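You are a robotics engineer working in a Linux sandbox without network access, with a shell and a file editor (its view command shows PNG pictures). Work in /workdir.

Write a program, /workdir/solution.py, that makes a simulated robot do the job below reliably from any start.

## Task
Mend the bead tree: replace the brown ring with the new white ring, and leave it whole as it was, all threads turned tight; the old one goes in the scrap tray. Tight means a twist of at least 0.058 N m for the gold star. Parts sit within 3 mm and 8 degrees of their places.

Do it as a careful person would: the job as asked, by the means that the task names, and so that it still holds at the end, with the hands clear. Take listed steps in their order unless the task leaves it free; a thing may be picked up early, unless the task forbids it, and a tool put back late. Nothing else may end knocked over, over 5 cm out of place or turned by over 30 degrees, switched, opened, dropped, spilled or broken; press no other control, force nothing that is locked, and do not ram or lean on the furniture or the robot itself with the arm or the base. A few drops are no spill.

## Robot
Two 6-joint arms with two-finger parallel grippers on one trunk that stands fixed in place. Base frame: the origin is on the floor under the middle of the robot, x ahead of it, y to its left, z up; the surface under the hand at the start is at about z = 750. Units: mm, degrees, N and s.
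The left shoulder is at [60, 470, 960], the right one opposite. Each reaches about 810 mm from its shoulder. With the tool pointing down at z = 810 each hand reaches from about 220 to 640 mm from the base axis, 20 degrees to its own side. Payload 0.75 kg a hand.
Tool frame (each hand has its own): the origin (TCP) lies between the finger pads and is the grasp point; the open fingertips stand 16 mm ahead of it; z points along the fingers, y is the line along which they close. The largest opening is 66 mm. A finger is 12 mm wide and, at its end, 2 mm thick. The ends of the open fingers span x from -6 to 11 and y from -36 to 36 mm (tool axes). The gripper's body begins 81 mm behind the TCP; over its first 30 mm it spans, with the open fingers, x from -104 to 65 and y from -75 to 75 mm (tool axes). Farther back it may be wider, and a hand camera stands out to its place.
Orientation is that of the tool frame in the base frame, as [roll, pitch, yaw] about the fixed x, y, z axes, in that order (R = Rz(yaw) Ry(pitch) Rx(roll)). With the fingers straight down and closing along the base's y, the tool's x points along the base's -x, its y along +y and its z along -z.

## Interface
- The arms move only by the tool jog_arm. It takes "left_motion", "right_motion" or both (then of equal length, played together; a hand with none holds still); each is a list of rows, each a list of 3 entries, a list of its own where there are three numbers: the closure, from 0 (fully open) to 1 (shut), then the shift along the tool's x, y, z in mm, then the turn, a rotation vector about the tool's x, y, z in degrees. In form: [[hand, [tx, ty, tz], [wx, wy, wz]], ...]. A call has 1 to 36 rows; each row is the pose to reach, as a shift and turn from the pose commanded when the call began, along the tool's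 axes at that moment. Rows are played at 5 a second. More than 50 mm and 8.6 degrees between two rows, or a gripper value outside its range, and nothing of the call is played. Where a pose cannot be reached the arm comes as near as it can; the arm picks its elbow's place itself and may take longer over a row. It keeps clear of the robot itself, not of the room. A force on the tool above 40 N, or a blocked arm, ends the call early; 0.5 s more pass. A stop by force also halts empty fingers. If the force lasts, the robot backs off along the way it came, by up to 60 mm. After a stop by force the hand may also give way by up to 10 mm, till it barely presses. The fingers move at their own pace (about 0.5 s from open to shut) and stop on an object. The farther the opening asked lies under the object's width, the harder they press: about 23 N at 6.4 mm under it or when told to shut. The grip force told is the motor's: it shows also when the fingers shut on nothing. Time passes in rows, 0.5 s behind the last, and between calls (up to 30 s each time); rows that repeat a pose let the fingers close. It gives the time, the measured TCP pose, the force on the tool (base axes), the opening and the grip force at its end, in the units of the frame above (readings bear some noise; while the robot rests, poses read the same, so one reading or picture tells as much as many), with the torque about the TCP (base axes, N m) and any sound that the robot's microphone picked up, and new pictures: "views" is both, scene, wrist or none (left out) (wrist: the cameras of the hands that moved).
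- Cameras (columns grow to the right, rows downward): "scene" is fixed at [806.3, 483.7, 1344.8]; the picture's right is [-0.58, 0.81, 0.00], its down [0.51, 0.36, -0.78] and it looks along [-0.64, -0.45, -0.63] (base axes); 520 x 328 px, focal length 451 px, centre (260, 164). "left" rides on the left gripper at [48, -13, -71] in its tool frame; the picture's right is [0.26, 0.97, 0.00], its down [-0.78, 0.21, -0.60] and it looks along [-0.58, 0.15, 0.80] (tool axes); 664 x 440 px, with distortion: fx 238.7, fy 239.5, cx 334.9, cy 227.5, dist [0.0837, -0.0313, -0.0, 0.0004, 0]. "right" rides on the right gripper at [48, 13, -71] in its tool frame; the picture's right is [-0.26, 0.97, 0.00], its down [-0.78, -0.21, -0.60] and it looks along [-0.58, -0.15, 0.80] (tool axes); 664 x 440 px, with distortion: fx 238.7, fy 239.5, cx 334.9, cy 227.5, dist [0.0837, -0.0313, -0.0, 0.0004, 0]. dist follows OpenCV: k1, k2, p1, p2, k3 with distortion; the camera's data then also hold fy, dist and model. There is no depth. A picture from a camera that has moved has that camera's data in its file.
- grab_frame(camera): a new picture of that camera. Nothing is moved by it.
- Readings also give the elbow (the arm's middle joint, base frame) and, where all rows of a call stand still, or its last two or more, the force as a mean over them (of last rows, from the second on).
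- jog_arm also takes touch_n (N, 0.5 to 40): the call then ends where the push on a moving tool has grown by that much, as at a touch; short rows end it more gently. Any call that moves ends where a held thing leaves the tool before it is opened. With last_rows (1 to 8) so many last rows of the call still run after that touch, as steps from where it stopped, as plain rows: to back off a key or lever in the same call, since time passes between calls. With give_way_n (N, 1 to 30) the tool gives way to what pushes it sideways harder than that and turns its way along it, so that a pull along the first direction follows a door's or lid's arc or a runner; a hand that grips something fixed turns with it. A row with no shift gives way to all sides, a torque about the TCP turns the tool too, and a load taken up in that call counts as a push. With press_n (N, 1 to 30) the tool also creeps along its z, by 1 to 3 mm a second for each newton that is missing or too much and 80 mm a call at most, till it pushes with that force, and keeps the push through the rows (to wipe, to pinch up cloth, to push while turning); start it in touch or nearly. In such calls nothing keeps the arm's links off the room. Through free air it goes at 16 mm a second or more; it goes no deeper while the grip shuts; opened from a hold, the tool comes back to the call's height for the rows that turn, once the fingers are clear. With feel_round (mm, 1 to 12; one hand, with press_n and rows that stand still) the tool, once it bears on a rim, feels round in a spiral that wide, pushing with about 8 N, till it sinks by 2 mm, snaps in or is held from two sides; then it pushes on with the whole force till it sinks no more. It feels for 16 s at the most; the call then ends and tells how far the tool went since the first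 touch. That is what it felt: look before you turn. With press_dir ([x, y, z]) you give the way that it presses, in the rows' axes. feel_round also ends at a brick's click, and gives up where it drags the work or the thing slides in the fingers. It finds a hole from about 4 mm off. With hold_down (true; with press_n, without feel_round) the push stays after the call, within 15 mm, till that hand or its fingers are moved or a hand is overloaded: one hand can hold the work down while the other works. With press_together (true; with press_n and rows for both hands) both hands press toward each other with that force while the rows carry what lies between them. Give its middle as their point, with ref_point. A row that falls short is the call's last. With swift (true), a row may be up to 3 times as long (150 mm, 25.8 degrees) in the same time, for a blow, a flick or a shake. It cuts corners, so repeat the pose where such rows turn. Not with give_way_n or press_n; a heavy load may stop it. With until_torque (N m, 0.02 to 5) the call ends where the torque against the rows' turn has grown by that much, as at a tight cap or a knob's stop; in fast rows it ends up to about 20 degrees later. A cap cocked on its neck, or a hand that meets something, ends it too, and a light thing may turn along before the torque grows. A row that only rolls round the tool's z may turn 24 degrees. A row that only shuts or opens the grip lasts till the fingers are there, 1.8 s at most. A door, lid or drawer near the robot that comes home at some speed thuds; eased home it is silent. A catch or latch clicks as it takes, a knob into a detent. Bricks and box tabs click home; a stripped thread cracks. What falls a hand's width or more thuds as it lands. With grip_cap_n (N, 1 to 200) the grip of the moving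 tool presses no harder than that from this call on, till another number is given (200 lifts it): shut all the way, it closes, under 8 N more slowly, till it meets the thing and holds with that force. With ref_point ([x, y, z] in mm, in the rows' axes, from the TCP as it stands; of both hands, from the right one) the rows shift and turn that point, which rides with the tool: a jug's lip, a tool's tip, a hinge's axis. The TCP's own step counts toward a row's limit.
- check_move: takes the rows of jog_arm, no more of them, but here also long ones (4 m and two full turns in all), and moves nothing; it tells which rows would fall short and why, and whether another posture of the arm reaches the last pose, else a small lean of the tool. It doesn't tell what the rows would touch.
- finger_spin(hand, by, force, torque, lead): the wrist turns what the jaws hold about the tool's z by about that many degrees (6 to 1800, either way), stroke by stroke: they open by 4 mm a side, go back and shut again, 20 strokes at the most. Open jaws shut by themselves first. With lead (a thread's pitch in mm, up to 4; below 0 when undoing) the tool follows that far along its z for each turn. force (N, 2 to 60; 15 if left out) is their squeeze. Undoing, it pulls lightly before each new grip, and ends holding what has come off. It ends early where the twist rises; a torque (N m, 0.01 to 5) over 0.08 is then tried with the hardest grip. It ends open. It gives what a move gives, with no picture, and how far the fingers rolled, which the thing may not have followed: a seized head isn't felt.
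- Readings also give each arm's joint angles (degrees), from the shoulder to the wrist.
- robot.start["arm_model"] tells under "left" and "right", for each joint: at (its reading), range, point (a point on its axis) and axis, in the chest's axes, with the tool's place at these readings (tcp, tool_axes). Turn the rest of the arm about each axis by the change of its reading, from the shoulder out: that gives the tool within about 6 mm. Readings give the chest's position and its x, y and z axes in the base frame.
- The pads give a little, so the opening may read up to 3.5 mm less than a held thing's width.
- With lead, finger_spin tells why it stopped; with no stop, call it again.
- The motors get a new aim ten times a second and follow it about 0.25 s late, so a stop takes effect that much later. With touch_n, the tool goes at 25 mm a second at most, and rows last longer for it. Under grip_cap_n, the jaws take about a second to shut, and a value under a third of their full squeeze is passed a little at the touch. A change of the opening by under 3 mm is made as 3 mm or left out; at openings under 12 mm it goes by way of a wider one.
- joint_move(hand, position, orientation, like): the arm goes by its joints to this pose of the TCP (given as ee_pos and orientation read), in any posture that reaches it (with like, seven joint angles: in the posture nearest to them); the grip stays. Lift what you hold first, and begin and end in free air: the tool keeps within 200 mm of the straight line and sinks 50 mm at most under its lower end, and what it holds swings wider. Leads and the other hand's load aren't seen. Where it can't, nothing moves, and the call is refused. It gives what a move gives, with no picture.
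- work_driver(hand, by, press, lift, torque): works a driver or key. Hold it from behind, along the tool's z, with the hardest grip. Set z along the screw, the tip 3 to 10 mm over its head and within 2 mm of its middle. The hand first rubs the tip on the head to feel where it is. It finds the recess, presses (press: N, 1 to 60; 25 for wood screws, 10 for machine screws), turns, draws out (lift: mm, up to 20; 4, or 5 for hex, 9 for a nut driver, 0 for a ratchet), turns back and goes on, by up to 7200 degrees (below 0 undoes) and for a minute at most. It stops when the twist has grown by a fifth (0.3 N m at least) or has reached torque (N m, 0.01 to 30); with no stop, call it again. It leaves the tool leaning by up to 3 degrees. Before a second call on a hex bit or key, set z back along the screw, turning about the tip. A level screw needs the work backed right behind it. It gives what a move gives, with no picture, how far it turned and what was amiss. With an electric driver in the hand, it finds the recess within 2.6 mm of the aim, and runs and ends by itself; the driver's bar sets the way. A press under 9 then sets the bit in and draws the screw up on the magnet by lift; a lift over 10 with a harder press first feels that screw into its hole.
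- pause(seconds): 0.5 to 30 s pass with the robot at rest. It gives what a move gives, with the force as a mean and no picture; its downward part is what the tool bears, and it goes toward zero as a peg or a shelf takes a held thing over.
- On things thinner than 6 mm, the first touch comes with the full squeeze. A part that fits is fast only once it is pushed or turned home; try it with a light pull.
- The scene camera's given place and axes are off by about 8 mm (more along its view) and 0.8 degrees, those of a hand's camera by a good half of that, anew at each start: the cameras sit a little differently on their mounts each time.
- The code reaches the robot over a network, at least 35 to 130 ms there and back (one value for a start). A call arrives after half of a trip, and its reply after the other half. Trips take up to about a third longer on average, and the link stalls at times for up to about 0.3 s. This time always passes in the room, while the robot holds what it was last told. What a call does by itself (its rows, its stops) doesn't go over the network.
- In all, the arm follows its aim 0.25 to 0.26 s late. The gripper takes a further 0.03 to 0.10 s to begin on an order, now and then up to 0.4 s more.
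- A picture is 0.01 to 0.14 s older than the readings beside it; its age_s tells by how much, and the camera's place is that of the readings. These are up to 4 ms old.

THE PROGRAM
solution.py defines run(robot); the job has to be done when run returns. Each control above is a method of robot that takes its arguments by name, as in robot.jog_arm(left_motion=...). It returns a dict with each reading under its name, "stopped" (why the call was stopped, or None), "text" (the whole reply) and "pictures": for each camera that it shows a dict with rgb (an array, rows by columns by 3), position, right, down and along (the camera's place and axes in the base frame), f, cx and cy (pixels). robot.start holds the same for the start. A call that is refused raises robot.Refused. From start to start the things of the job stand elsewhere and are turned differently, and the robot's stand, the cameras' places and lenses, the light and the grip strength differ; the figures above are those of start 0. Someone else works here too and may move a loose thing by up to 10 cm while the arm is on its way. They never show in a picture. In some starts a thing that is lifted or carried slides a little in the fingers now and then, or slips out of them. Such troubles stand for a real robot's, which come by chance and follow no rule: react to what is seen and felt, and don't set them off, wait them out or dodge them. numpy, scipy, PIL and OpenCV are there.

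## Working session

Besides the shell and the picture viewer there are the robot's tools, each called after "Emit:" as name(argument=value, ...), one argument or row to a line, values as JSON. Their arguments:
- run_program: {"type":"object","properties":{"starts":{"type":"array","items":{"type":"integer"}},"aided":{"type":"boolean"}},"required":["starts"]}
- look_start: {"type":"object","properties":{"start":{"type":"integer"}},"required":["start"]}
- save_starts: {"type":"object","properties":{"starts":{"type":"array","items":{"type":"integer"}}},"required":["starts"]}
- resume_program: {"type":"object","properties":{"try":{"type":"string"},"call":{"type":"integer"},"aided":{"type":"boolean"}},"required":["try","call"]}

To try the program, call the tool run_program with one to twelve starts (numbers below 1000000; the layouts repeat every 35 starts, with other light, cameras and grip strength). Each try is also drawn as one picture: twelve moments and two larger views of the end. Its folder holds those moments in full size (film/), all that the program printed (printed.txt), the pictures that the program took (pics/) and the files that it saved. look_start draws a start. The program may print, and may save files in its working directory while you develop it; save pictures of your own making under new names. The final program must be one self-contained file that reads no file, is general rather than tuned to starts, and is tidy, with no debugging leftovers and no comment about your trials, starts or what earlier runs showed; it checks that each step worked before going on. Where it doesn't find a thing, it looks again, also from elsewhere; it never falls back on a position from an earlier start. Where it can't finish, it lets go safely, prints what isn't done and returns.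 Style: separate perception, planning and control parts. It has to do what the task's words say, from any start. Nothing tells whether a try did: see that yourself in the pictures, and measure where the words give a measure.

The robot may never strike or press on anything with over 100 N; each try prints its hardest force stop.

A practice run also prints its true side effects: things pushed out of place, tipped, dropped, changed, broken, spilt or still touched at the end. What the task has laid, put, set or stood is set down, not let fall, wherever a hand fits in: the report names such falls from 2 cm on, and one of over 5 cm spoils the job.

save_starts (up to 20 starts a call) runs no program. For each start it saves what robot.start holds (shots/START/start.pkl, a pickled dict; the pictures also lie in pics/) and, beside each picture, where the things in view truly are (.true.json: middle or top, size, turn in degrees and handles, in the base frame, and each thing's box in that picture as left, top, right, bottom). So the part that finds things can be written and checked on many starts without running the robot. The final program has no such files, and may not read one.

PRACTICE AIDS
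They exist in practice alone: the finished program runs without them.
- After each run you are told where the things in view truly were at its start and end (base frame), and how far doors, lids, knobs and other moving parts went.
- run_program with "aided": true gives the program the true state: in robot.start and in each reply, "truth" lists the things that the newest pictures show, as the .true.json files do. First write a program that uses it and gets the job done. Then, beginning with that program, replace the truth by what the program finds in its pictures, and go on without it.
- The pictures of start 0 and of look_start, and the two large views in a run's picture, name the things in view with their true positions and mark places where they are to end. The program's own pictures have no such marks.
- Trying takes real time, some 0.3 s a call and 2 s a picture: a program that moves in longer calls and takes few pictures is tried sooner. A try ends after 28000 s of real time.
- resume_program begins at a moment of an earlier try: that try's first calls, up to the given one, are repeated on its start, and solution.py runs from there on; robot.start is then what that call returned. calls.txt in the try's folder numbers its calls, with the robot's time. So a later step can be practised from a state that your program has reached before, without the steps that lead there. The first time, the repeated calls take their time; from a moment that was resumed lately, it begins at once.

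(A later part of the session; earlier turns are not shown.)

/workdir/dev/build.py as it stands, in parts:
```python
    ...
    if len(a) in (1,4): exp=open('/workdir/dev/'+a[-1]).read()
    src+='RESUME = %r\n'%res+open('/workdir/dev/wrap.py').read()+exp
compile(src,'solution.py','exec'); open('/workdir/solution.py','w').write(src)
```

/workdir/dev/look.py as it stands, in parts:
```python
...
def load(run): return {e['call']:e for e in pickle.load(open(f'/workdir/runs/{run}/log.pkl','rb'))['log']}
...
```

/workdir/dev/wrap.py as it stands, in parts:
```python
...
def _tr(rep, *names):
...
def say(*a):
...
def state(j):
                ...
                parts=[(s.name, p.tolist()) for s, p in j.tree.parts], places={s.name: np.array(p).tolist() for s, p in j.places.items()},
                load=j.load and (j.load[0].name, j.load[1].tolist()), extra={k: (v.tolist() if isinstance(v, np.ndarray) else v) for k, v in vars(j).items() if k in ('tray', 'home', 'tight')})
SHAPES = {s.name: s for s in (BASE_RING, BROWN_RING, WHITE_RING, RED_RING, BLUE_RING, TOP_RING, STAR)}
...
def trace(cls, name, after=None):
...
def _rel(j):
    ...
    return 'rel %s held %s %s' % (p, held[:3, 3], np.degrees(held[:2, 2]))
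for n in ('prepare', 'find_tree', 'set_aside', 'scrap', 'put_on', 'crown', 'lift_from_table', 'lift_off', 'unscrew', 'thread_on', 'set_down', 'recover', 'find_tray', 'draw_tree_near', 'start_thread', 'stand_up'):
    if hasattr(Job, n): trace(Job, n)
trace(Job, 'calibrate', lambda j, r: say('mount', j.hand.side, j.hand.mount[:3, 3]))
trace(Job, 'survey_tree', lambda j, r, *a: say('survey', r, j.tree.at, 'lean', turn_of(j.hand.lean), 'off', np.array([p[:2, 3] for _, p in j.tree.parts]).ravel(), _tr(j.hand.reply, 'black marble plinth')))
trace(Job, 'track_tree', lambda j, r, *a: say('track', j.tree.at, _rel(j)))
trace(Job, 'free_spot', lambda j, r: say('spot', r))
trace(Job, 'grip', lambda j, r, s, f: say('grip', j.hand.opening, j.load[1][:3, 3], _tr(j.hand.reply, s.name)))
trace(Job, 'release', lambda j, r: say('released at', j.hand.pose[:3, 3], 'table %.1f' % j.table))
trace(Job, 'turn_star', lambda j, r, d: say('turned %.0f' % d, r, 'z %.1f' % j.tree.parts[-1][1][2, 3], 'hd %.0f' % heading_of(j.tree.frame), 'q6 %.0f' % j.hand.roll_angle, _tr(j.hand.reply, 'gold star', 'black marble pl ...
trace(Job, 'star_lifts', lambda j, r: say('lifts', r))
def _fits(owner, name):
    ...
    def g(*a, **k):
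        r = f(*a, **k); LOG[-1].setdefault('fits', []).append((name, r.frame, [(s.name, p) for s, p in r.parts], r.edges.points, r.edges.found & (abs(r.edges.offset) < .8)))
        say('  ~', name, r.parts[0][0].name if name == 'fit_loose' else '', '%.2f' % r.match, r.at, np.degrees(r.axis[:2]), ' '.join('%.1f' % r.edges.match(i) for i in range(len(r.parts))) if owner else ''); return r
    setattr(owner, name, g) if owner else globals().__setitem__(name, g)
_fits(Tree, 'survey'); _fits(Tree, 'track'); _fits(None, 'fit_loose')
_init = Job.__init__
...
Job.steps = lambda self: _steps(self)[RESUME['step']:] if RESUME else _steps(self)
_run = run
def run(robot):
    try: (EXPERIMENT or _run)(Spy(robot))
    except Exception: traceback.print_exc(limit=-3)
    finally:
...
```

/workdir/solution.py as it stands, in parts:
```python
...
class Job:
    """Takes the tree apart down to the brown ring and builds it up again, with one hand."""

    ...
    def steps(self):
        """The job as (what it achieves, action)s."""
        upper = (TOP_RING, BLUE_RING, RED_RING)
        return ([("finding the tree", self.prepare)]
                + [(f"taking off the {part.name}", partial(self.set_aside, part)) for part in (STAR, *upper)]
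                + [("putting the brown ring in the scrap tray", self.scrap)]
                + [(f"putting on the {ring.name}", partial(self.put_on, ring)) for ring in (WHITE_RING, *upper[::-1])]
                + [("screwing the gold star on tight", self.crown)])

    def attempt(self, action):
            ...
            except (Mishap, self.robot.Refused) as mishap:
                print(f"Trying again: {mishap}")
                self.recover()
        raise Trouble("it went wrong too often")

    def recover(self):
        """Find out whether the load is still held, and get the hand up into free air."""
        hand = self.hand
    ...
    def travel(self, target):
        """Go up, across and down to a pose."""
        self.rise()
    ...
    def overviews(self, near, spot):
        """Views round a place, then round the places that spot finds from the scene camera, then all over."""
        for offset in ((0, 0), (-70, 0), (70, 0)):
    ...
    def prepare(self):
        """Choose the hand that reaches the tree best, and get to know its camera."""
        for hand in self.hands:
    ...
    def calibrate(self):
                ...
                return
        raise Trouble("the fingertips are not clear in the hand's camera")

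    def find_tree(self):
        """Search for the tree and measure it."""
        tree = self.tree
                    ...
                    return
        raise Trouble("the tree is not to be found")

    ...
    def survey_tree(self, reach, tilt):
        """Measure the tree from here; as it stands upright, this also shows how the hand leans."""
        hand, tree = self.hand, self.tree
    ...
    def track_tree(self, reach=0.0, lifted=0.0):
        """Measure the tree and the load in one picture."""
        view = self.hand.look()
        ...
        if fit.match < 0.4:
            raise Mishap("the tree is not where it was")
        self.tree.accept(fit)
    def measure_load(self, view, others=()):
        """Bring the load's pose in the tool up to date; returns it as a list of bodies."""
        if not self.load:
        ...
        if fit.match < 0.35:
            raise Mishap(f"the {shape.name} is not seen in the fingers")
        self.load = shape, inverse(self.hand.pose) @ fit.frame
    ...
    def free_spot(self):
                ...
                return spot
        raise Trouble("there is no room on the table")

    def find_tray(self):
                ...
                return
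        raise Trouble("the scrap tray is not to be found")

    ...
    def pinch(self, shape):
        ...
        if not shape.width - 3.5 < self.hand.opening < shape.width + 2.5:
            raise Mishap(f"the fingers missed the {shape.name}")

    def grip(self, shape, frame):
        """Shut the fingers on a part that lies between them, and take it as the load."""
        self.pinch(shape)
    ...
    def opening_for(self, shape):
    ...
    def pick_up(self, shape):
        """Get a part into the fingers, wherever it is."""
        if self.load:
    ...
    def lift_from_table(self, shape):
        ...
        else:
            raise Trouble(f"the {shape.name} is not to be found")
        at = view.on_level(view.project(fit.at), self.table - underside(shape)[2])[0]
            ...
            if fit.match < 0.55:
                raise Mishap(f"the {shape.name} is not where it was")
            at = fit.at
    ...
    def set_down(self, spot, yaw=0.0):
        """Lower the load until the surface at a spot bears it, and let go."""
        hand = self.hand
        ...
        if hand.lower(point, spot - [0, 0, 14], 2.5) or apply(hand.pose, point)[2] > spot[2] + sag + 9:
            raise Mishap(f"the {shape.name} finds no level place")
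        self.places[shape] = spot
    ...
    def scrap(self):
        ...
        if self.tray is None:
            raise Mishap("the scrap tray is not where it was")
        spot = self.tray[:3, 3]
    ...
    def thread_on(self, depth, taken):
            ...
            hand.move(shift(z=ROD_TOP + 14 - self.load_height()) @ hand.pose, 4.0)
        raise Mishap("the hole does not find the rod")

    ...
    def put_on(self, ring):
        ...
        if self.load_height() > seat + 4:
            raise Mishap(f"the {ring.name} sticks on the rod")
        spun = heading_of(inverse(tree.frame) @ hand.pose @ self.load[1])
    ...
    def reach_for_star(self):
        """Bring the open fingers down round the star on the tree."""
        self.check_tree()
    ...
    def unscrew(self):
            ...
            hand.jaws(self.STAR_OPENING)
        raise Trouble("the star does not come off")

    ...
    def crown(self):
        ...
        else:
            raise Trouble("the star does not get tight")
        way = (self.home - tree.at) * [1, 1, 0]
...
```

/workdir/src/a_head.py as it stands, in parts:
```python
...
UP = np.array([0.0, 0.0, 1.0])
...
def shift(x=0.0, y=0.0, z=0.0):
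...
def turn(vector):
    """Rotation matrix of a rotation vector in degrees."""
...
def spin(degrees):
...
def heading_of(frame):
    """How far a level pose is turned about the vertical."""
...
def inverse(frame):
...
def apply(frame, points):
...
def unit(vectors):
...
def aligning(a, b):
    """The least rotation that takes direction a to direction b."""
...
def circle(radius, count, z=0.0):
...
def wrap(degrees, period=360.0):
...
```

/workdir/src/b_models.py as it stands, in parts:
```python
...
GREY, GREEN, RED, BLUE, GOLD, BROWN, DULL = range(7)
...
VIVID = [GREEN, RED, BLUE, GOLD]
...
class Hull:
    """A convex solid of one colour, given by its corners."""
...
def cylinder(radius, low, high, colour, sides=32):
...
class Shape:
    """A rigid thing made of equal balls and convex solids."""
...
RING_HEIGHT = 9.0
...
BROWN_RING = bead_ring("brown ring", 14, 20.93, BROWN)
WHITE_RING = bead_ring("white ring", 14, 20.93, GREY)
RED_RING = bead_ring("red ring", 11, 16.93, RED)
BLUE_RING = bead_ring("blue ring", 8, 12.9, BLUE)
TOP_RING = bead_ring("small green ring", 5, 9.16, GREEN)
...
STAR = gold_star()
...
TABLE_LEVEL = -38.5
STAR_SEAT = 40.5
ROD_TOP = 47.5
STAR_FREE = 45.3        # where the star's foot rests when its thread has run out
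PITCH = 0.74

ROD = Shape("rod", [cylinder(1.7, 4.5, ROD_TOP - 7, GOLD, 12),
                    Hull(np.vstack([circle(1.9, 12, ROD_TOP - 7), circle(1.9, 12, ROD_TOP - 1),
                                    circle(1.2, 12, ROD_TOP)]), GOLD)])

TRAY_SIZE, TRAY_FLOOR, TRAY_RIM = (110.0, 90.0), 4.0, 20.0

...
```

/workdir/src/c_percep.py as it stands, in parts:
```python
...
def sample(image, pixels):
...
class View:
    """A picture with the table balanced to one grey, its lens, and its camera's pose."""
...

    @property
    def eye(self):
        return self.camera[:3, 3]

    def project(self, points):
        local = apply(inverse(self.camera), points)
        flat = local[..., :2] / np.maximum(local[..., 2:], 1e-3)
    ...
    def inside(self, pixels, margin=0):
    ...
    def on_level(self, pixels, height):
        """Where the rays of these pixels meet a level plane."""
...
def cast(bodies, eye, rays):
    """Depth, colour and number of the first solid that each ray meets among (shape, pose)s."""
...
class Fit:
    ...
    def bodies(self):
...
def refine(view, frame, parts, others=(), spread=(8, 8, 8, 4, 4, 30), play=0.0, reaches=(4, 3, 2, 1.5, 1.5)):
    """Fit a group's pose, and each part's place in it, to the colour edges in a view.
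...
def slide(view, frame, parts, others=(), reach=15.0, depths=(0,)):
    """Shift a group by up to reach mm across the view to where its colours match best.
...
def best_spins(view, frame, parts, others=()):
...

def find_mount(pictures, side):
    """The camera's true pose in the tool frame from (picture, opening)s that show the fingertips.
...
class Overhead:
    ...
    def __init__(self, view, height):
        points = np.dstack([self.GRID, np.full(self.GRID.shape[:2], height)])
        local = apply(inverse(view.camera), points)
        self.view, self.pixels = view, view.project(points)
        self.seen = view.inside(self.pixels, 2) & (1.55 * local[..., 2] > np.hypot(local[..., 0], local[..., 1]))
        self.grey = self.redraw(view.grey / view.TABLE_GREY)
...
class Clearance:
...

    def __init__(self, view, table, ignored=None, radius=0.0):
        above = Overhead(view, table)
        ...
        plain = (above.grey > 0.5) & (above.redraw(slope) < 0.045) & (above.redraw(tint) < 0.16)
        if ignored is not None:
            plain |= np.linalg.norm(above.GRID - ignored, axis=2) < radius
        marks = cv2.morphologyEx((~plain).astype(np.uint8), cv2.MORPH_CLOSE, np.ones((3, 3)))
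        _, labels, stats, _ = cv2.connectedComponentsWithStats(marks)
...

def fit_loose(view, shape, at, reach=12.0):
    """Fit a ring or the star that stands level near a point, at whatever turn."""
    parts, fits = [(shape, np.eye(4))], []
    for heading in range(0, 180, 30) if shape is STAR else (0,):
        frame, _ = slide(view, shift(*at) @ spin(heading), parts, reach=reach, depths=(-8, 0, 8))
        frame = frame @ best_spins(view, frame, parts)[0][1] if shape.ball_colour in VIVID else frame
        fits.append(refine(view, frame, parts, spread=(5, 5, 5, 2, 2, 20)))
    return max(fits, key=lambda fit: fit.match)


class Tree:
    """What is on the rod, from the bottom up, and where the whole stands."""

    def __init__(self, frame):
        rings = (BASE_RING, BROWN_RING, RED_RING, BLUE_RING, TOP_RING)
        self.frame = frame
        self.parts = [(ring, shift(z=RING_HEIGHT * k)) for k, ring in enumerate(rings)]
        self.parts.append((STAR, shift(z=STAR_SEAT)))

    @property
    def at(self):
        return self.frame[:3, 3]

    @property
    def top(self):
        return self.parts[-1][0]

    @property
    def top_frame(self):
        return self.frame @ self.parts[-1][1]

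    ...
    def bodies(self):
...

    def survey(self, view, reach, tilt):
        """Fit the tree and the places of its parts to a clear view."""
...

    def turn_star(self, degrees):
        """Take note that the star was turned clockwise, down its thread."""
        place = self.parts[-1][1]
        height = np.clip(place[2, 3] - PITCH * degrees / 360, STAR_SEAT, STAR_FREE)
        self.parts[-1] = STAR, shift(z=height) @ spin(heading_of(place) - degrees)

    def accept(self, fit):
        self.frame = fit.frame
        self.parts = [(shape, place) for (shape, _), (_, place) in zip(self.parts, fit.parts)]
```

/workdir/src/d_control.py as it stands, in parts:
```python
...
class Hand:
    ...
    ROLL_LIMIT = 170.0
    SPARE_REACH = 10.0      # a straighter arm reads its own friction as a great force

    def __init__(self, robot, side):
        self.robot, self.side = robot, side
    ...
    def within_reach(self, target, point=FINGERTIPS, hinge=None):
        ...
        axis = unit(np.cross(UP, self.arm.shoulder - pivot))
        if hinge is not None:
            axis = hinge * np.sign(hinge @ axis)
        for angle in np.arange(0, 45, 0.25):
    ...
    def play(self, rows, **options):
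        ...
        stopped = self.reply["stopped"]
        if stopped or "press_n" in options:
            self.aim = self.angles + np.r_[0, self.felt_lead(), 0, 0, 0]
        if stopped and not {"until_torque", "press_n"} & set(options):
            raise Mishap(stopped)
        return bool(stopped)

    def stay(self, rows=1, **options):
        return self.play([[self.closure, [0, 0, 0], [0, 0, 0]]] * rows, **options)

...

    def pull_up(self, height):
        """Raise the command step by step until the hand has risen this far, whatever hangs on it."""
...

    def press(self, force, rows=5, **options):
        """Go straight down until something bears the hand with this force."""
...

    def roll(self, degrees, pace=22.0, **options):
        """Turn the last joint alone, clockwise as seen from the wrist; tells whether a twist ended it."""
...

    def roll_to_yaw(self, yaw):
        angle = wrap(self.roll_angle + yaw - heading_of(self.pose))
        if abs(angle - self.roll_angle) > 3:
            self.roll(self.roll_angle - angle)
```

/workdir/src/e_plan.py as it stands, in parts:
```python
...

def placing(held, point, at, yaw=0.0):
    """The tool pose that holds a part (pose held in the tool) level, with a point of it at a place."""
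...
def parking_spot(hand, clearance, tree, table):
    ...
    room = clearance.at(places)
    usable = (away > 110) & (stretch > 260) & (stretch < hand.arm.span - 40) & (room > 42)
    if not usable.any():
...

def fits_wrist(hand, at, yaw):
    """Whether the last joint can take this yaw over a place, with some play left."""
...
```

```bash
cd /workdir; cp -r src dev/src_v1; python3 - <<'EOF'
# ---- models
p='src/b_models.py'; s=open(p).read()
s=s.replace("STAR_FREE = 45.3 ","STAR_FREE = 44.9 ").replace("PITCH = 0.74","PITCH = 0.7")
s=s.replace('''TRAY_SIZE, TRAY_FLOOR''','''PLINTH_SIZE = np.array([130.0, 46.0])
PLINTH_TOP = np.array([[x, y, -RING_HEIGHT / 2] for x in np.linspace(-0.5, 0.5, 14) * PLINTH_SIZE[0]
                       for y in np.linspace(-0.5, 0.5, 6) * PLINTH_SIZE[1]])
TREE_BULK = Shape("tree with a margin", [
    Hull(np.array([[x * (PLINTH_SIZE[0] / 2 + 8), y * (PLINTH_SIZE[1] / 2 + 8), z]
                   for x in (-1, 1) for y in (-1, 1) for z in (TABLE_LEVEL, 0)]), GREY),
    Hull(np.vstack([circle(38, 16), circle(20, 16, STAR_SEAT + 38)]), GREY)])

TRAY_SIZE, TRAY_FLOOR''')
open(p,'w').write(s)

# ---- perception
p='src/c_percep.py'; s=open(p).read()
s=s.replace('''    def __init__(self, view, table, ignored=None, radius=0.0):''','''    def __init__(self, view, table, ignored=()):''')
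s=s.replace('''        if ignored is not None:
            plain |= np.linalg.norm(above.GRID - ignored, axis=2) < radius
''','''        if ignored:
            rays = unit(above.points - view.eye).reshape(-1, 3)
            plain |= cast(ignored, view.eye, rays)[2].reshape(plain.shape) >= 0
''')
s=s.replace('''        points = np.dstack([self.GRID, np.full(self.GRID.shape[:2], height)])
        local = apply(inverse(view.camera), points)
        self.view, self.pixels = view, view.project(points)
''','''        self.points = np.dstack([self.GRID, np.full(self.GRID.shape[:2], height)])
        self.pixels = view.project(self.points)
        local = apply(inverse(view.camera), self.points)
''')
a=s.index("def fit_loose"); b=s.index("class Tree:")
s=s[:a]+'''def fit_loose(view, shape, at, reach=12.0):
    """Fit a ring or the star that stands level near a point, at whatever turn.

    The slim star tells little of its distance, so its height is taken as given.
    """
    parts, fits = [(shape, np.eye(4))], []
    for heading in range(0, 180, 30) if shape is STAR else (0,):
        frame, _ = slide(view, shift(*at) @ spin(heading), parts, reach=reach,
                         depths=(0,) if shape is STAR else (-8, 0, 8))
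        if shape is STAR:
            frame[:3, 3] = view.on_level(view.project(frame[:3, 3]), at[2])[0]
        elif shape.ball_colour in VIVID:
            frame = frame @ best_spins(view, frame, parts)[0][1]
        fits.append(refine(view, frame, parts, spread=(5, 5, 0.02 if shape is STAR else 5, 2, 2, 20)))
    return max(fits, key=lambda fit: fit.match)


def fit_held(view, shape, frame, others=()):
    """Fit a part in the fingers: near where it was if it matches there, else wherever it has slid."""
    parts = [(shape, np.eye(4))]
    spread = (1.5, 1.5, 0.02, 0.1, 2, 0.1) if shape is STAR else (1.5, 1.5, 1.5, 2, 2, 5)
    fit = refine(view, frame, parts, others, spread, reaches=(3, 2, 1.5))
    if fit.match > 0.6:
        return fit
    frame, _ = slide(view, frame, parts, others, 10.0, (-4, 0, 4))
    slid = refine(view, frame, parts, others, (4, 4, 4, 10, 10, 15))
    return slid if slid.match > fit.match + 0.1 else fit


'''+s[b:]
a=s.index("    def survey(self"); b=s.index("    def turn_star")
s=s[:a]+'''    def survey(self, view, others, reach, tilt):
        """Fit the tree and the places of its parts to a view in which other bodies hide little of it."""
        frame, _ = slide(view, self.frame, self.model, others, reach, (-reach / 2, 0, reach / 2))
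        parts = [(shape, shift(z=place[2, 3]) @ pose(place[:3, :3])) for shape, place in self.model]
        play = [(0.3, 0.3, 1.5, 10) if shape is STAR else (0, 0, 0, 0) if shape is ROD else (0.5, 0.5, 0, 10)
                for shape, _ in parts]
        spread = (8, 8, 8, tilt, tilt, 0)
        frame = refine(view, frame, best_spins(view, frame, parts, others), others, spread, (0, 0, 0, 10)).frame
        return refine(view, frame, best_spins(view, frame, parts, others), others, spread, play)

    def track(self, view, others=(), reach=0.0, lifted=0.0):
        """Fit the upright tree as one piece; it may have slid by reach or have been lifted."""
        frames = [self.frame] + [shift(z=lifted) @ self.frame] * bool(lifted)
        frames += [slide(view, frame, self.model, others, reach)[0] for frame in frames if reach]
        play = [(0, 0, 0, 8 if shape is STAR else 0.1) for shape, _ in self.model]
        fits = [refine(view, frame, self.model, others, (4, 4, 1.5, 0, 0, 5), play, (3, 2, 1.5, 1.5))
                for frame in frames]
        if max(fit.match for fit in fits) < 0.55:
            fits += [refine(view, frame, best_spins(view, frame, self.model, others), others,
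                            (4, 4, 1.5, 0, 0, 0), (0, 0, 0, 10)) for frame in frames]
        return max(fits, key=lambda fit: fit.match)

    def align_with_plinth(self, view):
        """Turn the tree's frame so that its x axis lies along the dark plinth."""
        light = cv2.GaussianBlur(np.clip(view.grey / view.TABLE_GREY, 0.6, 0.85), (0, 0), 2)

        def lightness(degrees):
            points = apply(self.frame @ spin(degrees), PLINTH_TOP)
            pixels = view.project(points)
            clear = cast(self.bodies + view.fingers, view.eye, unit(points - view.eye))[2] < 0
            return np.r_[sample(light, pixels[None])[0][clear & view.inside(pixels)], 0.85].mean()

        turned = spin(min(range(-90, 90, 2), key=lightness))
        self.frame = self.frame @ turned
        self.parts = [(shape, inverse(turned) @ place) for shape, place in self.parts]

'''+s[b:]
s=s.replace('''        self.parts = [(shape, place) for (shape, _), (_, place) in zip(self.parts, fit.parts)]''','''        self.parts = [(shape, shift(z=old[2, 3] - new[2, 3]) @ new)
                      for (shape, old), (_, new) in zip(self.parts, fit.parts)]''')
open(p,'w').write(s)

# ---- control
p='src/d_control.py'; s=open(p).read()
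a=s.index("    def press(self"); b=s.index("    def roll(self")
s=s[:a]+s[b:]
s=s.replace('''        if stopped or "press_n" in options:
            self.aim = self.angles + np.r_[0, self.felt_lead(), 0, 0, 0]
        if stopped and not {"until_torque", "press_n"} & set(options):
            raise Mishap(stopped)
''','''        if stopped:
            self.aim = self.angles + np.r_[0, self.felt_lead(), 0, 0, 0]
            if "until_torque" not in options or "torque" not in stopped:
                raise Mishap(stopped)
''')
s=s.replace('''    def stay(self, rows=1, **options):
        return self.play([[self.closure, [0, 0, 0], [0, 0, 0]]] * rows, **options)''','''    def stay(self, **options):
        self.play([[self.closure, [0, 0, 0], [0, 0, 0]]], **options)''')
s=s.replace('''        if hinge is not None:
''','''        if hinge is not None and abs(hinge @ axis) > 0.4:
''')
s=s.replace('''    def pull_up(self''','''    def borne(self):
        """Whether something under the hand pushes back with a few newtons."""
        return self.felt_lead()[0] > self.DEAD_BAND[1] + 0.45

    def laden(self):
        """Whether the rising hand carries a few newtons."""
        return self.felt_lead()[0] < -self.DEAD_BAND[1] - 0.3

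    def lower(self, point, goal, step=1.3):
        """Take a point of the tool the last way down to a goal, by the shoulder, while the wrist steers.

        Returns whether it got there; if not, something bears it.
        """
        for _ in range(40):
            error = goal - apply(self.pose, point)
            if error[2] > -0.3 or self.borne():
                return error[2] > -0.3
            jacobian, (shoulder, elbow) = self.jacobian(point), self.felt_lead()
            stride = np.clip(-error[2], 0.7, step) / -jacobian[2, 1]
            steer = np.linalg.solve(jacobian[:2, 3:5], 0.45 * np.clip(error[:2], -2, 2) - stride * jacobian[:2, 1])
            slack = max(0.8 * self.DEAD_BAND[1] - shoulder, 0)
            self.command([self.aim + [0, stride + 0.7 * slack, 0.5 * (0.1 - elbow), *steer, 0]])
        raise Mishap("the hand does not sink")

    def land(self, depth):
        """Go down until something bears the hand, at most this far; tells whether it did."""
        return not self.lower(FINGERTIPS, apply(self.pose, FINGERTIPS) - depth * UP, 2.0)

    def pull_up(self''')
s=s.replace('''    def roll_to_yaw(self, yaw):
        angle = wrap(self.roll_angle + yaw - heading_of(self.pose))
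        if abs(angle - self.roll_angle) > 3:
            self.roll(self.roll_angle - angle)''','''    def roll_to(self, angle):
        if abs(angle - self.roll_angle) > 3:
            self.roll(self.roll_angle - angle)

    def roll_for(self, yaw):
        """The angle of the last joint that gives this yaw here."""
        return wrap(self.roll_angle + yaw - heading_of(self.pose))''')
s=s.replace('''    SPARE_REACH = 10.0      # a straighter arm reads its own friction as a great force
''','''    SPARE_REACH = 10.0      # a straighter arm reads its own friction as a great force
    EASY_REACH = 50.0       # with this much to spare the arm is steady enough for fine work
''')
open(p,'w').write(s)

# ---- planning
p='src/e_plan.py'; s=open(p).read()
s=s.replace("(stretch < hand.arm.span - 40)","(stretch < hand.arm.span - hand.EASY_REACH)")
s=s.replace('''def fits_wrist''','''def sliding_way(clearance, tree, cost):
    """The cheapest level shift of the tree that keeps its plinth off other things."""
    plinth = apply(tree.frame, PLINTH_TOP)
    needed = min(clearance.at(plinth).min(), 8.0)
    steps = np.arange(-70.0, 71.0, 5.0)
    ways = [np.array([x, y, 0.0]) for x in steps for y in steps if np.hypot(x, y) <= 70]
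    free = [way for way in ways
            if clearance.at(plinth + np.linspace(0, 1, 8)[:, None, None] * way).min() >= needed]
    return min(free, key=cost)


def fits_wrist''')
open(p,'w').write(s)
EOF
cat > src/f_job.py <<'EOF'
# ---------------------------------------------------------------------------
# The job
# ---------------------------------------------------------------------------

class Workplace:
    """What is known of the things on the table, and how the working hand finds out more."""

    def __init__(self, robot):
        self.robot = robot
        self.hands = [Hand(robot, side) for side in ("left", "right")]
        self.hand = self.hands[0]
        self.table = TABLE_HEIGHT
        self.tree = Tree(np.eye(4))
        self.tray = None
        self.places = {}        # where the undersides of loose parts were last seen
        self.load = None        # (shape, pose in the tool) of what the fingers hold

    # --- getting about -----------------------------------------------------

    def rise(self):
        lift = self.table + TRAVEL_HEIGHT - self.hand.pose[2, 3]
        if lift > 8:
            self.hand.move(shift(z=lift) @ self.hand.pose, 12.0)

    def travel(self, target):
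        """Go up, across and down to a pose."""
        self.rise()
        lift = self.table + TRAVEL_HEIGHT - target[2, 3]
        if lift > 8:
            self.hand.move(shift(z=lift) @ target)
        self.hand.move(target, 12.0 if lift > 8 else 25.0)

    def withdraw(self, hand):
        hand.move(down([320.0, 0.8 * hand.arm.shoulder[1], self.table + 290]))

    def scene_view(self):
        return View(self.robot.grab_frame(camera="scene")["pictures"]["scene"])

    def overview(self, place):
        self.travel(overview_pose(self.hand, place, self.table))
        return self.hand.look()

    def overviews(self, near, spot):
        """Views round a place, then round the places that spot finds from the scene camera, then all over."""
        for offset in ((0, 0), (-70, 0), (70, 0)):
            yield self.overview(near[:2] + offset)
        self.withdraw(self.hand)
        for place in spot(self.scene_view()):
            yield self.overview(place)
        for offset in ((0, 150), (0, -150), (-110, 150), (-110, -150), (110, 150), (110, -150), (-50, 320), (-50, -320)):
            yield self.overview(self.tree.at[:2] + offset)

    # --- finding things ----------------------------------------------------

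    def prepare(self):
        """Choose the hand that reaches the tree best, and get to know its camera."""
        for hand in self.hands:
            self.withdraw(hand)
        views = [self.scene_view()] + [View(hand.picture()) for hand in self.hands]
        views += [View(picture) for picture in self.robot.start["pictures"].values()]
        sightings = [found for view in views for found in spot_trees(view, self.tree.model, self.table)]
        self.tree.frame = max(sightings, key=lambda found: found[0])[1] if sightings else shift(400, 0, self.table)
        self.hand = max(self.hands, key=lambda hand: hand.spare_reach(down(self.tree.at)))
        self.calibrate()
        self.find_tree()
        rings = spot_rings(views[0], WHITE_RING, self.table)
        self.places[WHITE_RING] = np.r_[rings[0][1] if rings else self.tree.at[:2], self.table]
        self.tray = spot_tray(views[0], self.table)

    def calibrate(self):
        hand = self.hand
        for offset in ((-120, 140), (-120, -140), (-60, 220), (-160, 0)):
            self.travel(pulled_in(hand, down(self.tree.at + [*offset, 170])))
            pictures = []
            for opening in (FULL_OPENING, 33.0):
                hand.jaws(opening)
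                pictures.append((hand.picture(), hand.opening))
            hand.mount, quality = find_mount(pictures, hand.side)
            hand.jaws(FULL_OPENING)
            if quality > 0.75:
                return
        raise Trouble("the fingertips are not clear in the hand's camera")

    def find_tree(self):
        """Search for the tree and measure it."""
        tree = self.tree

        def spot(view):
            return [frame[:2, 3] for _, frame in spot_trees(view, tree.model, self.table)]

        for view in self.overviews(tree.at, spot):
            for place in spot(view)[:2]:
                tree.frame = shift(*place, self.table - TABLE_LEVEL) @ pose(tree.frame[:3, :3])
                self.travel(pulled_in(self.hand, down([*place, self.table + TRAVEL_HEIGHT + 20]), 5))
                if self.survey_tree(40.0, 8.0) and self.look_at_tree():
                    return
        raise Trouble("the tree is not to be found")

    def look_at_tree(self):
        """Measure the tree from where its rod or star shows well; returns the fit, or None."""
        offset = [5, 0, 110] if self.load else [-15, 0, 103] if self.tree.top is STAR else [-32, 0, 75]
        target = down(self.tree.at + offset)
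        if np.linalg.norm(self.hand.pose[:2, 3] - self.tree.at[:2]) > 50:
            self.travel(target)
        else:
            self.hand.move(shift(z=max(target[2, 3] - self.hand.pose[2, 3], 0)) @ self.hand.pose, 10.0)
            self.hand.move(target, 15.0)
        return self.survey_tree(14.0, 1.5)

    def survey_tree(self, reach, tilt):
        """Measure the tree from here; as it stands upright, this also shows how the hand leans."""
        hand, tree = self.hand, self.tree
        view = hand.look()
        fit = tree.survey(view, self.measure_load(view), reach, tilt)
        if fit.match < 0.5:
            return None
        in_tool = inverse(hand.pose) @ fit.frame
        hand.lean = aligning(fit.axis, UP) @ hand.lean
        fit.frame = hand.pose @ in_tool
        tree.accept(fit)
        self.table = tree.at[2] + TABLE_LEVEL
        return fit

    def check_tree(self):
        if not self.look_at_tree():
            self.find_tree()

    def track_tree(self, reach=0.0, lifted=0.0):
        """Measure the tree and the load in one picture."""
        view = self.hand.look()
        fit = self.tree.track(view, self.measure_load(view, self.tree.bodies), reach, lifted)
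        if fit.match < 0.4:
            raise Mishap("the tree is not where it was")
        self.tree.accept(fit)

    def measure_load(self, view, others=()):
        """Bring the load's pose in the tool up to date; returns it as a list of bodies."""
        if not self.load:
            return []
        shape, held = self.load
        fit = fit_held(view, shape, self.hand.pose @ held, others)
        if fit.match < 0.35:
            raise Mishap(f"the {shape.name} is not seen in the fingers")
        self.load = shape, inverse(self.hand.pose) @ fit.frame
        return fit.bodies

    def load_on_tree(self):
        """Where the middle of the load's underside is in the tree's frame."""
        shape, held = self.load
        return apply(inverse(self.tree.frame) @ self.hand.pose @ held, underside(shape))

    def room_round_tree(self):
        """Look down on the tree: finds how its plinth is turned, and returns the clearance round it."""
        self.check_tree()
        view = self.overview(self.tree.at)
        self.tree.align_with_plinth(view)
        return Clearance(view, self.table, [(TREE_BULK, self.tree.frame)])

    def free_spot(self):
        tree, toward = self.tree, np.sign(self.hand.arm.shoulder[1])
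        for offset in ((-75, 170), (-75, 290), (20, 170), (-75, -170)):
            view = self.overview(tree.at[:2] + np.multiply(offset, [1, toward]))
            spot = parking_spot(self.hand, Clearance(view, self.table), tree, self.table)
            if spot is not None:
                return spot
        raise Trouble("there is no room on the table")

    def find_tray(self):
        def spot(view):
            tray = spot_tray(view, self.table)
            return [] if tray is None else [tray[:2, 3]]

        for view in self.overviews(self.tree.at if self.tray is None else self.tray[:3, 3], spot):
            self.tray = spot_tray(view, self.table)
            if self.tray is not None:
                return
        raise Trouble("the scrap tray is not to be found")

    def find_loose(self, shape):
        """Search the table for a part; returns its pose and the view that shows it."""
        def spot(view):
            found = spot_stars(view, self.table) if shape is STAR else spot_rings(view, shape, self.table)
            return [place for _, place in found if np.linalg.norm(place - self.tree.at[:2]) > 40]

        height = self.places[shape][2] - underside(shape)[2]
        for view in self.overviews(self.places[shape], spot):
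            fits = [fit_loose(view, shape, [*place, height]) for place in spot(view)]
            fit = max(fits, key=lambda f: f.match, default=None)
            if fit and fit.match > 0.55:
                self.places[shape][:2] = view.on_level(view.project(fit.at), height)[0, :2]
                return shift(*self.places[shape][:2], height) @ spin(heading_of(fit.frame)), view
        raise Trouble(f"the {shape.name} is not to be found")


class Job(Workplace):
    """Takes the tree apart down to the brown ring and builds it up again, with one hand."""

    TRIES = 5
    STROKES = 30
    PRESS = 8.0                     # N on the star while it is turned
    SNUG, TIGHT = 0.08, 0.12        # N m
    SEARCH = [(0, 0), (0, 0), (0, 0), (1.1, 0), (-1.1, 0), (0, 1.1), (0, -1.1), (2, 0), (-2, 0)]

    def __init__(self, robot):
        super().__init__(robot)
        self.drawn = np.zeros(3)    # how far the tree has been slid from its place

    def steps(self):
        """The job as (what it achieves, action)s."""
        upper = (TOP_RING, BLUE_RING, RED_RING)
        return ([("finding the tree", self.prepare), ("drawing the tree into easy reach", self.draw_near)]
                + [(f"taking off the {part.name}", partial(self.set_aside, part)) for part in (STAR, *upper)]
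                + [("putting the brown ring in the scrap tray", self.scrap)]
                + [(f"putting on the {ring.name}", partial(self.put_on, ring)) for ring in (WHITE_RING, *upper[::-1])]
                + [("screwing the gold star on tight", self.crown), ("sliding the tree back", self.slide_back)])

    def attempt(self, action):
        for _ in range(self.TRIES):
            try:
                return action()
            except (Mishap, self.robot.Refused) as mishap:
                print(f"Trying again: {mishap}")
                self.recover()
        raise Trouble("it went wrong too often")

    def recover(self):
        """Find out whether the load is still held, and get the hand up into free air."""
        hand = self.hand
        hand.rest()
        if self.load and self.load[0] is self.tree.top:
            self.load = None
        elif self.load and hand.opening < self.load[0].width - 4:
            self.places[self.load[0]] = np.r_[hand.pose[:2, 3], self.table]
            self.load = None
        if not self.load and hand.closure == 1:
            hand.jaws(hand.opening + 14)
        self.rise()

    # --- picking up and setting down ---------------------------------------

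    def grip(self, shape, frame):
        """Shut the fingers on a part that lies between them, and take it as the load."""
        hand = self.hand
        hand.jaws(0)
        if not shape.width - 3.5 < hand.opening < shape.width + 2.5:
            raise Mishap(f"the fingers missed the {shape.name}")
        self.load = shape, between_pads(shape, inverse(hand.pose) @ frame)

    def release(self):
        self.hand.rest()
        self.hand.jaws(opening_for(self.load[0]))
        self.load = None

    def pick_up(self, shape):
        """Get a part into the fingers, wherever it is."""
        if self.load:
            return
        if self.tree.top is shape:
            self.unscrew() if shape is STAR else self.lift_off(shape)
        else:
            self.lift_from_table(shape)

    def lift_off(self, ring):
        hand, tree = self.hand, self.tree
        self.check_tree()
        hand.jaws(opening_for(ring))
        hand.move(down(tree.on_rod(ROD_TOP + 12), 0, RING_GRIP), 12.0)
        self.track_tree(8.0)
        hand.move(down(tree.top_frame[:3, 3] + 3 * UP, 0, RING_GRIP), 6.0)
        self.track_tree()
        hand.settle(down(tree.top_frame[:3, 3], 0, RING_GRIP), across=1.0)
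        self.grip(ring, tree.top_frame)
        tree.parts.pop()
        hand.move(shift(z=ROD_TOP + 10 - self.load_on_tree()[2]) @ hand.pose, 4.0)
        self.track_tree(5.0)

    def lift_from_table(self, shape):
        hand, point = self.hand, STAR_GRIP if shape is STAR else RING_GRIP
        frame, view = self.find_loose(shape)
        at = frame[:3, 3]
        if shape is STAR:
            yaw = flat_grip_yaw(hand, at, heading_of(frame), self.tree)
        else:
            bulk = Shape("ring with a margin", [cylinder(shape.width / 2 + 7, -4.5, 4.5, GREY)])
            yaw = ring_grip_yaw(hand, Clearance(view, self.table, [(bulk, frame)]), self.tree, shape, at)
        hand.jaws(opening_for(shape))
        self.travel(hand.within_reach(down(at, yaw, point), point) @ shift(z=-50))
        for reach, back in ((25.0, 22.0), (6.0, 4.0), (3.0, 0.0)):
            fit = fit_loose(hand.look(), shape, at, reach)
            if fit.match < 0.55:
                raise Mishap(f"the {shape.name} is not where it was")
            at = fit.at
            if shape is STAR:
                yaw += wrap(heading_of(fit.frame) - yaw, 180)
            target = hand.within_reach(down(at, yaw, point), point) @ shift(z=-back)
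            hand.move(target, 6.0) if back else hand.settle(target, across=0.6 if shape is STAR else 1.0)
        self.grip(shape, fit.frame)
        hand.move(shift(z=15) @ hand.pose, 4.0)
        self.measure_load(hand.look())

    def set_down(self, spot, yaw=0.0):
        """Lower the load until the surface at a spot bears it, and let go."""
        hand, shape = self.hand, self.load[0]

        def resting():
            """The tool's pose with the load at the spot, and how far the load's rim then hangs lower."""
            held = self.load[1]
            tool = hand.within_reach(placing(held, underside(shape), spot, yaw), apply(held, underside(shape)))
            return tool, shape.width / 2 * np.linalg.norm((tool @ held)[:2, 2])

        self.travel(shift(z=35) @ resting()[0])
        self.measure_load(hand.look())
        target, sag = resting()
        hand.move(shift(z=sag + 9) @ target, 6.0)
        if not hand.land(22.0):
            raise Mishap(f"nothing bears the {shape.name}")
        foot = apply(hand.pose @ self.load[1], underside(shape)) - sag * UP
        if foot[2] > spot[2] + 7:
            raise Mishap(f"the {shape.name} finds no level place")
        self.places[shape] = foot
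        self.release()
        hand.move(hand.pose @ shift(z=-25), 6.0)

    def set_aside(self, shape):
        spot = self.free_spot()
        self.pick_up(shape)
        self.set_down(spot)

    def scrap(self):
        hand = self.hand
        self.find_tray()
        self.pick_up(BROWN_RING)
        self.travel(pulled_in(hand, down([self.tray[0, 3] + 25, self.tray[1, 3], self.table + TRAVEL_HEIGHT + 20]), 5))
        self.tray = spot_tray(hand.look(), self.table)
        if self.tray is None:
            raise Mishap("the scrap tray is not where it was")
        spot = self.tray[:3, 3]
        self.set_down(spot, flat_grip_yaw(hand, spot, heading_of(self.tray) + 90, self.tree))

    # --- the rod -----------------------------------------------------------

    def thread_on(self, taken):
        """Lower the load's hole onto the rod, at one place after another until it has taken."""
        hand, tree = self.hand, self.tree
        bottom = underside(self.load[0])

        def hover(height):
            return placing(self.load[1], bottom, tree.on_rod(ROD_TOP + height))

        self.travel(hover(20))
        self.track_tree(15.0)
        for offset in self.SEARCH:
            aside = np.r_[offset, 0]
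            hand.move(shift(*aside) @ hover(8), 4.0)
            self.track_tree()
            hand.settle(shift(*aside) @ hover(4), across=0.8, along=2.0)
            self.track_tree()
            hand.lower(apply(self.load[1], bottom), tree.on_rod(ROD_TOP - 5.5) + aside)
            self.track_tree(5.0)
            if taken():
                return
            hand.move(shift(z=ROD_TOP + 10 - self.load_on_tree()[2]) @ hand.pose, 4.0)
        raise Mishap("the hole does not find the rod")

    def put_on(self, ring):
        hand, tree = self.hand, self.tree
        self.check_tree()
        self.pick_up(ring)
        self.thread_on(lambda: self.load_on_tree()[2] < ROD_TOP - 3.5)
        seat = RING_HEIGHT * (len(tree.parts) - 0.5)
        while self.load_on_tree()[2] > seat + 9 and not hand.borne():
            height = max(self.load_on_tree()[2] - 15, seat + 5)
            hand.move(placing(self.load[1], underside(ring), tree.on_rod(height)), 3.0)
            self.track_tree()
        hand.land(14.0)
        self.track_tree()
        if self.load_on_tree()[2] > seat + 4:
            raise Mishap(f"the {ring.name} sticks on the rod")
        spun = heading_of(inverse(tree.frame) @ hand.pose @ self.load[1])
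        self.release()
        tree.parts.append((ring, shift(z=seat + RING_HEIGHT / 2) @ spin(spun)))
        self.check_tree()

    # --- the star ----------------------------------------------------------

    def star_grip(self, yaw=0.0):
        """The tool upright over the rod, with the fingertips at the middle of the star's plate."""
        return down(self.tree.on_rod(self.tree.star_height), yaw, STAR_GRIP)

    def reach_for_star(self):
        """Bring the open fingers down round the star on the tree."""
        self.check_tree()
        self.hand.jaws(opening_for(STAR))
        self.hand.move(shift(z=12) @ self.star_grip(), 10.0)
        self.track_tree(8.0)
        self.hand.move(self.star_grip(), 5.0)

    def take_star(self, sense=0):
        """Centre on the star and shut the fingers on it, with the wrist wound up for turning this way."""
        hand, tree = self.hand, self.tree

        def wind_up():
            angle = hand.roll_for(heading_of(tree.top_frame))
            options = [a for a in angle + np.arange(-360, 361, 180) if abs(a) < hand.ROLL_LIMIT]
            hand.roll_to(max(options, key=lambda a: sense * a if sense else -abs(a - hand.roll_angle)))

        wind_up()
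        self.track_tree(6.0)
        wind_up()
        upright = self.star_grip(heading_of(hand.pose))
        hand.settle(hand.within_reach(upright, hinge=upright[:3, 1]), across=0.8, along=2.0, tilt=0.8)
        self.grip(STAR, tree.top_frame)

    def turn_star(self, degrees, press=PRESS, **options):
        """Turn the star clockwise as far as the wrist allows, pressing so that the plinth stays put.

        Tells whether a twist ended it.
        """
        hand, before = self.hand, self.hand.roll_angle
        hand.bear_down(press)
        stopped = hand.roll(np.clip(degrees, before - hand.ROLL_LIMIT, before + hand.ROLL_LIMIT), **options)
        self.tree.turn_star(before - hand.roll_angle)
        return stopped

    def star_lifts(self):
        """Pull at the star and see whether it leaves the tree; if the tree comes along, it is set down."""
        hand, tree = self.hand, self.tree
        standing, before = tree.at[2], self.load_on_tree()[2]
        hand.pull_up(7.0)
        risen, laden = self.load_on_tree()[2] - before, hand.laden()
        star = tree.parts.pop()
        try:
            self.track_tree(5.0, risen)
            free = self.load_on_tree()[2] - before > risen / 2
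        except Mishap:
            free = not laden
        if not free:
            tree.parts.append(star)
            tree.frame = shift(z=standing - tree.at[2]) @ tree.frame
            hand.land(risen + 6)
        return free

    def unscrew(self):
        self.reach_for_star()
        for _ in range(self.STROKES):
            self.take_star(-1)
            self.turn_star(-360)
            if self.tree.star_height >= STAR_FREE and self.star_lifts():
                self.hand.move(shift(z=10) @ self.hand.pose, 3.0)
                return
            self.release()
        raise Trouble("the star does not come off")

    def start_thread(self):
        """Turn the star that has been set on the rod; tells whether the thread holds it."""
        hand, tree = self.hand, self.tree
        x, y, height = self.load_on_tree()
        if np.hypot(x, y) > 2.5 or height > ROD_TOP - 0.3:
            return False
        heading = heading_of(inverse(tree.frame) @ hand.pose @ self.load[1])
        tree.parts.append((STAR, shift(z=STAR_FREE) @ spin(heading)))
        self.turn_star(200, self.PRESS / 2, pace=12.0, until_torque=self.SNUG)
        if not self.star_lifts():
            self.release()
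            return True
        hand.move(shift(z=4) @ hand.pose, 3.0)
        hand.roll_to(hand.roll_for(0.0))
        return False

    def crown(self):
        if self.tree.top is STAR:
            self.reach_for_star()
        else:
            self.check_tree()
            self.pick_up(STAR)
            self.thread_on(self.start_thread)
        snug = False
        for _ in range(self.STROKES):
            self.take_star(1)
            tight = snug and self.turn_star(90, pace=3.0, until_torque=self.TIGHT)
            snug = not snug and self.turn_star(360, pace=12.0, until_torque=self.SNUG)
            self.release()
            if tight:
                break
        else:
            raise Trouble("the star does not get tight")
        self.check_tree()

    # --- the whole tree ----------------------------------------------------

    def slide_tree(self, cost):
        """Slide the tree by its star, the way that costs least."""
        hand, tree = self.hand, self.tree
        way = sliding_way(self.room_round_tree(), tree, cost)
        if np.linalg.norm(way) < 8:
            return
        before = tree.at
        self.reach_for_star()
        if np.linalg.norm(tree.at - before) > 10:
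            raise Mishap("the tree has been moved")
        self.take_star()
        hand.move(shift(*way) @ hand.pose, 3.0)
        tree.frame, self.drawn = shift(*way) @ tree.frame, self.drawn + way
        hand.land(10.0)
        self.release()
        self.check_tree()

    def lacking_reach(self, way, wanted):
        return max(wanted - self.hand.spare_reach(shift(*way) @ self.star_grip()), 0)

    def draw_near(self):
        hand = self.hand
        if self.lacking_reach(np.zeros(3), hand.EASY_REACH) > 15:
            self.slide_tree(lambda way: self.lacking_reach(way, hand.EASY_REACH) + 0.1 * np.linalg.norm(way))

    def slide_back(self):
        if np.linalg.norm(self.drawn) > 8:
            self.slide_tree(lambda way: np.linalg.norm(self.drawn + way)
                            + 5 * self.lacking_reach(way, self.hand.SPARE_REACH + 2))


def run(robot):
    job = Job(robot)
    for name, action in job.steps():
        job.attempt(action)
    job.rise()
    job.withdraw(job.hand)
EOF
python3 - <<'EOF'
p='/workdir/src/e_plan.py'; s=open(p).read()
s=s.replace('''def placing(''','''def opening_for(shape):
    return 40.0 if shape is STAR else min(shape.width + 14, FULL_OPENING)


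def between_pads(shape, held):
    """A part's pose in the tool once the jaws have centred it; the star's plate lies flat on them."""
    x, _, z = held[:3, 3]
    if shape is not STAR:
        return pose(held[:3, :3], (x, 0, z))
    return pose(aligning(-UP, held[:3, 2] * [1, 0, 1]) @ DOWN, (x, 0, z))


def placing(''')
open(p,'w').write(s)
p='/workdir/src/c_percep.py'; s=open(p).read()
s=s.replace('''    @property
    def model(self):''','''    @property
    def star_height(self):
        return self.parts[-1][1][2, 3]

    @property
    def model(self):''')
s=s.replace('''        place = self.parts[-1][1]
        height = np.clip(place[2, 3] - PITCH * degrees / 360, STAR_SEAT, STAR_FREE)
        self.parts[-1] = STAR, shift(z=height) @ spin(heading_of(place) - degrees)''','''        height = np.clip(self.star_height - PITCH * degrees / 360, STAR_SEAT, STAR_FREE)
        self.parts[-1] = STAR, shift(z=height) @ spin(heading_of(self.parts[-1][1]) - degrees)''')
open(p,'w').write(s)
p='/workdir/dev/wrap.py'; s=open(p).read()
s=s.replace("('tray', 'home', 'tight')","('tray', 'drawn', 'tight')")
s=s.replace("'draw_tree_near', 'start_thread', 'stand_up'","'slide_tree', 'stand_up'")
s=s.replace("say('survey', r, j.tree.at","say('survey', bool(r), j.tree.at")
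s=s.replace("lambda j, r, d: say('turned %.0f' % d, r,","lambda j, r, d, *a: say('turned %.0f' % d, r,")
s=s.replace("trace(Job, 'grip', lambda j, r, s, f: say(","trace(Job, 'grip', lambda j, r, s, f: 'take_star' in STACK or say(")
s=s.replace("trace(Job, 'release', lambda j, r: say('released at', j.hand.pose[:3, 3], 'table %.1f' % j.table))","""trace(Job, 'take_star', lambda j, r, *a: None)
_release = Job.release
def _rel2(j):
    s = j.load[0]
    if s is not j.tree.top: say('release', apply(j.hand.pose @ j.load[1], underside(s)), 'table %.1f' % j.table, _tr(j.hand.reply, s.name))
    _release(j)
Job.release = _rel2
trace(Hand, 'lower', lambda h, r, *a: say('lowered', r, 'felt', h.felt_lead()))
trace(Hand, 'pull_up', lambda h, r, *a: say('pulled, felt', h.felt_lead()))
trace(Job, 'room_round_tree', lambda j, r: say('plinth heading %.0f' % heading_of(j.tree.frame)))""")
s=s.replace("trace(Job, 'track_tree', lambda j, r, *a: say('track', j.tree.at, _rel(j)))","trace(Job, 'track_tree', lambda j, r, *a: say('track' if j.load else '~track', j.tree.at, _rel(j)))")
s=s.replace("_fits(None, 'fit_loose')","_fits(None, 'fit_loose'); _fits(None, 'fit_held')").replace("r.parts[0][0].name if name == 'fit_loose' else ''","r.parts[0][0].name if not owner else ''")
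s=s.replace("_run = run\n","""_run = run
def summary():
    r = JOB[0].hand.reply; print('END', _tr(r, 'black marble plinth', 'gold star'))
""")
open(p,'w').write(s)
EOF
python3 dev/build.py
```

```text
(no output)
```

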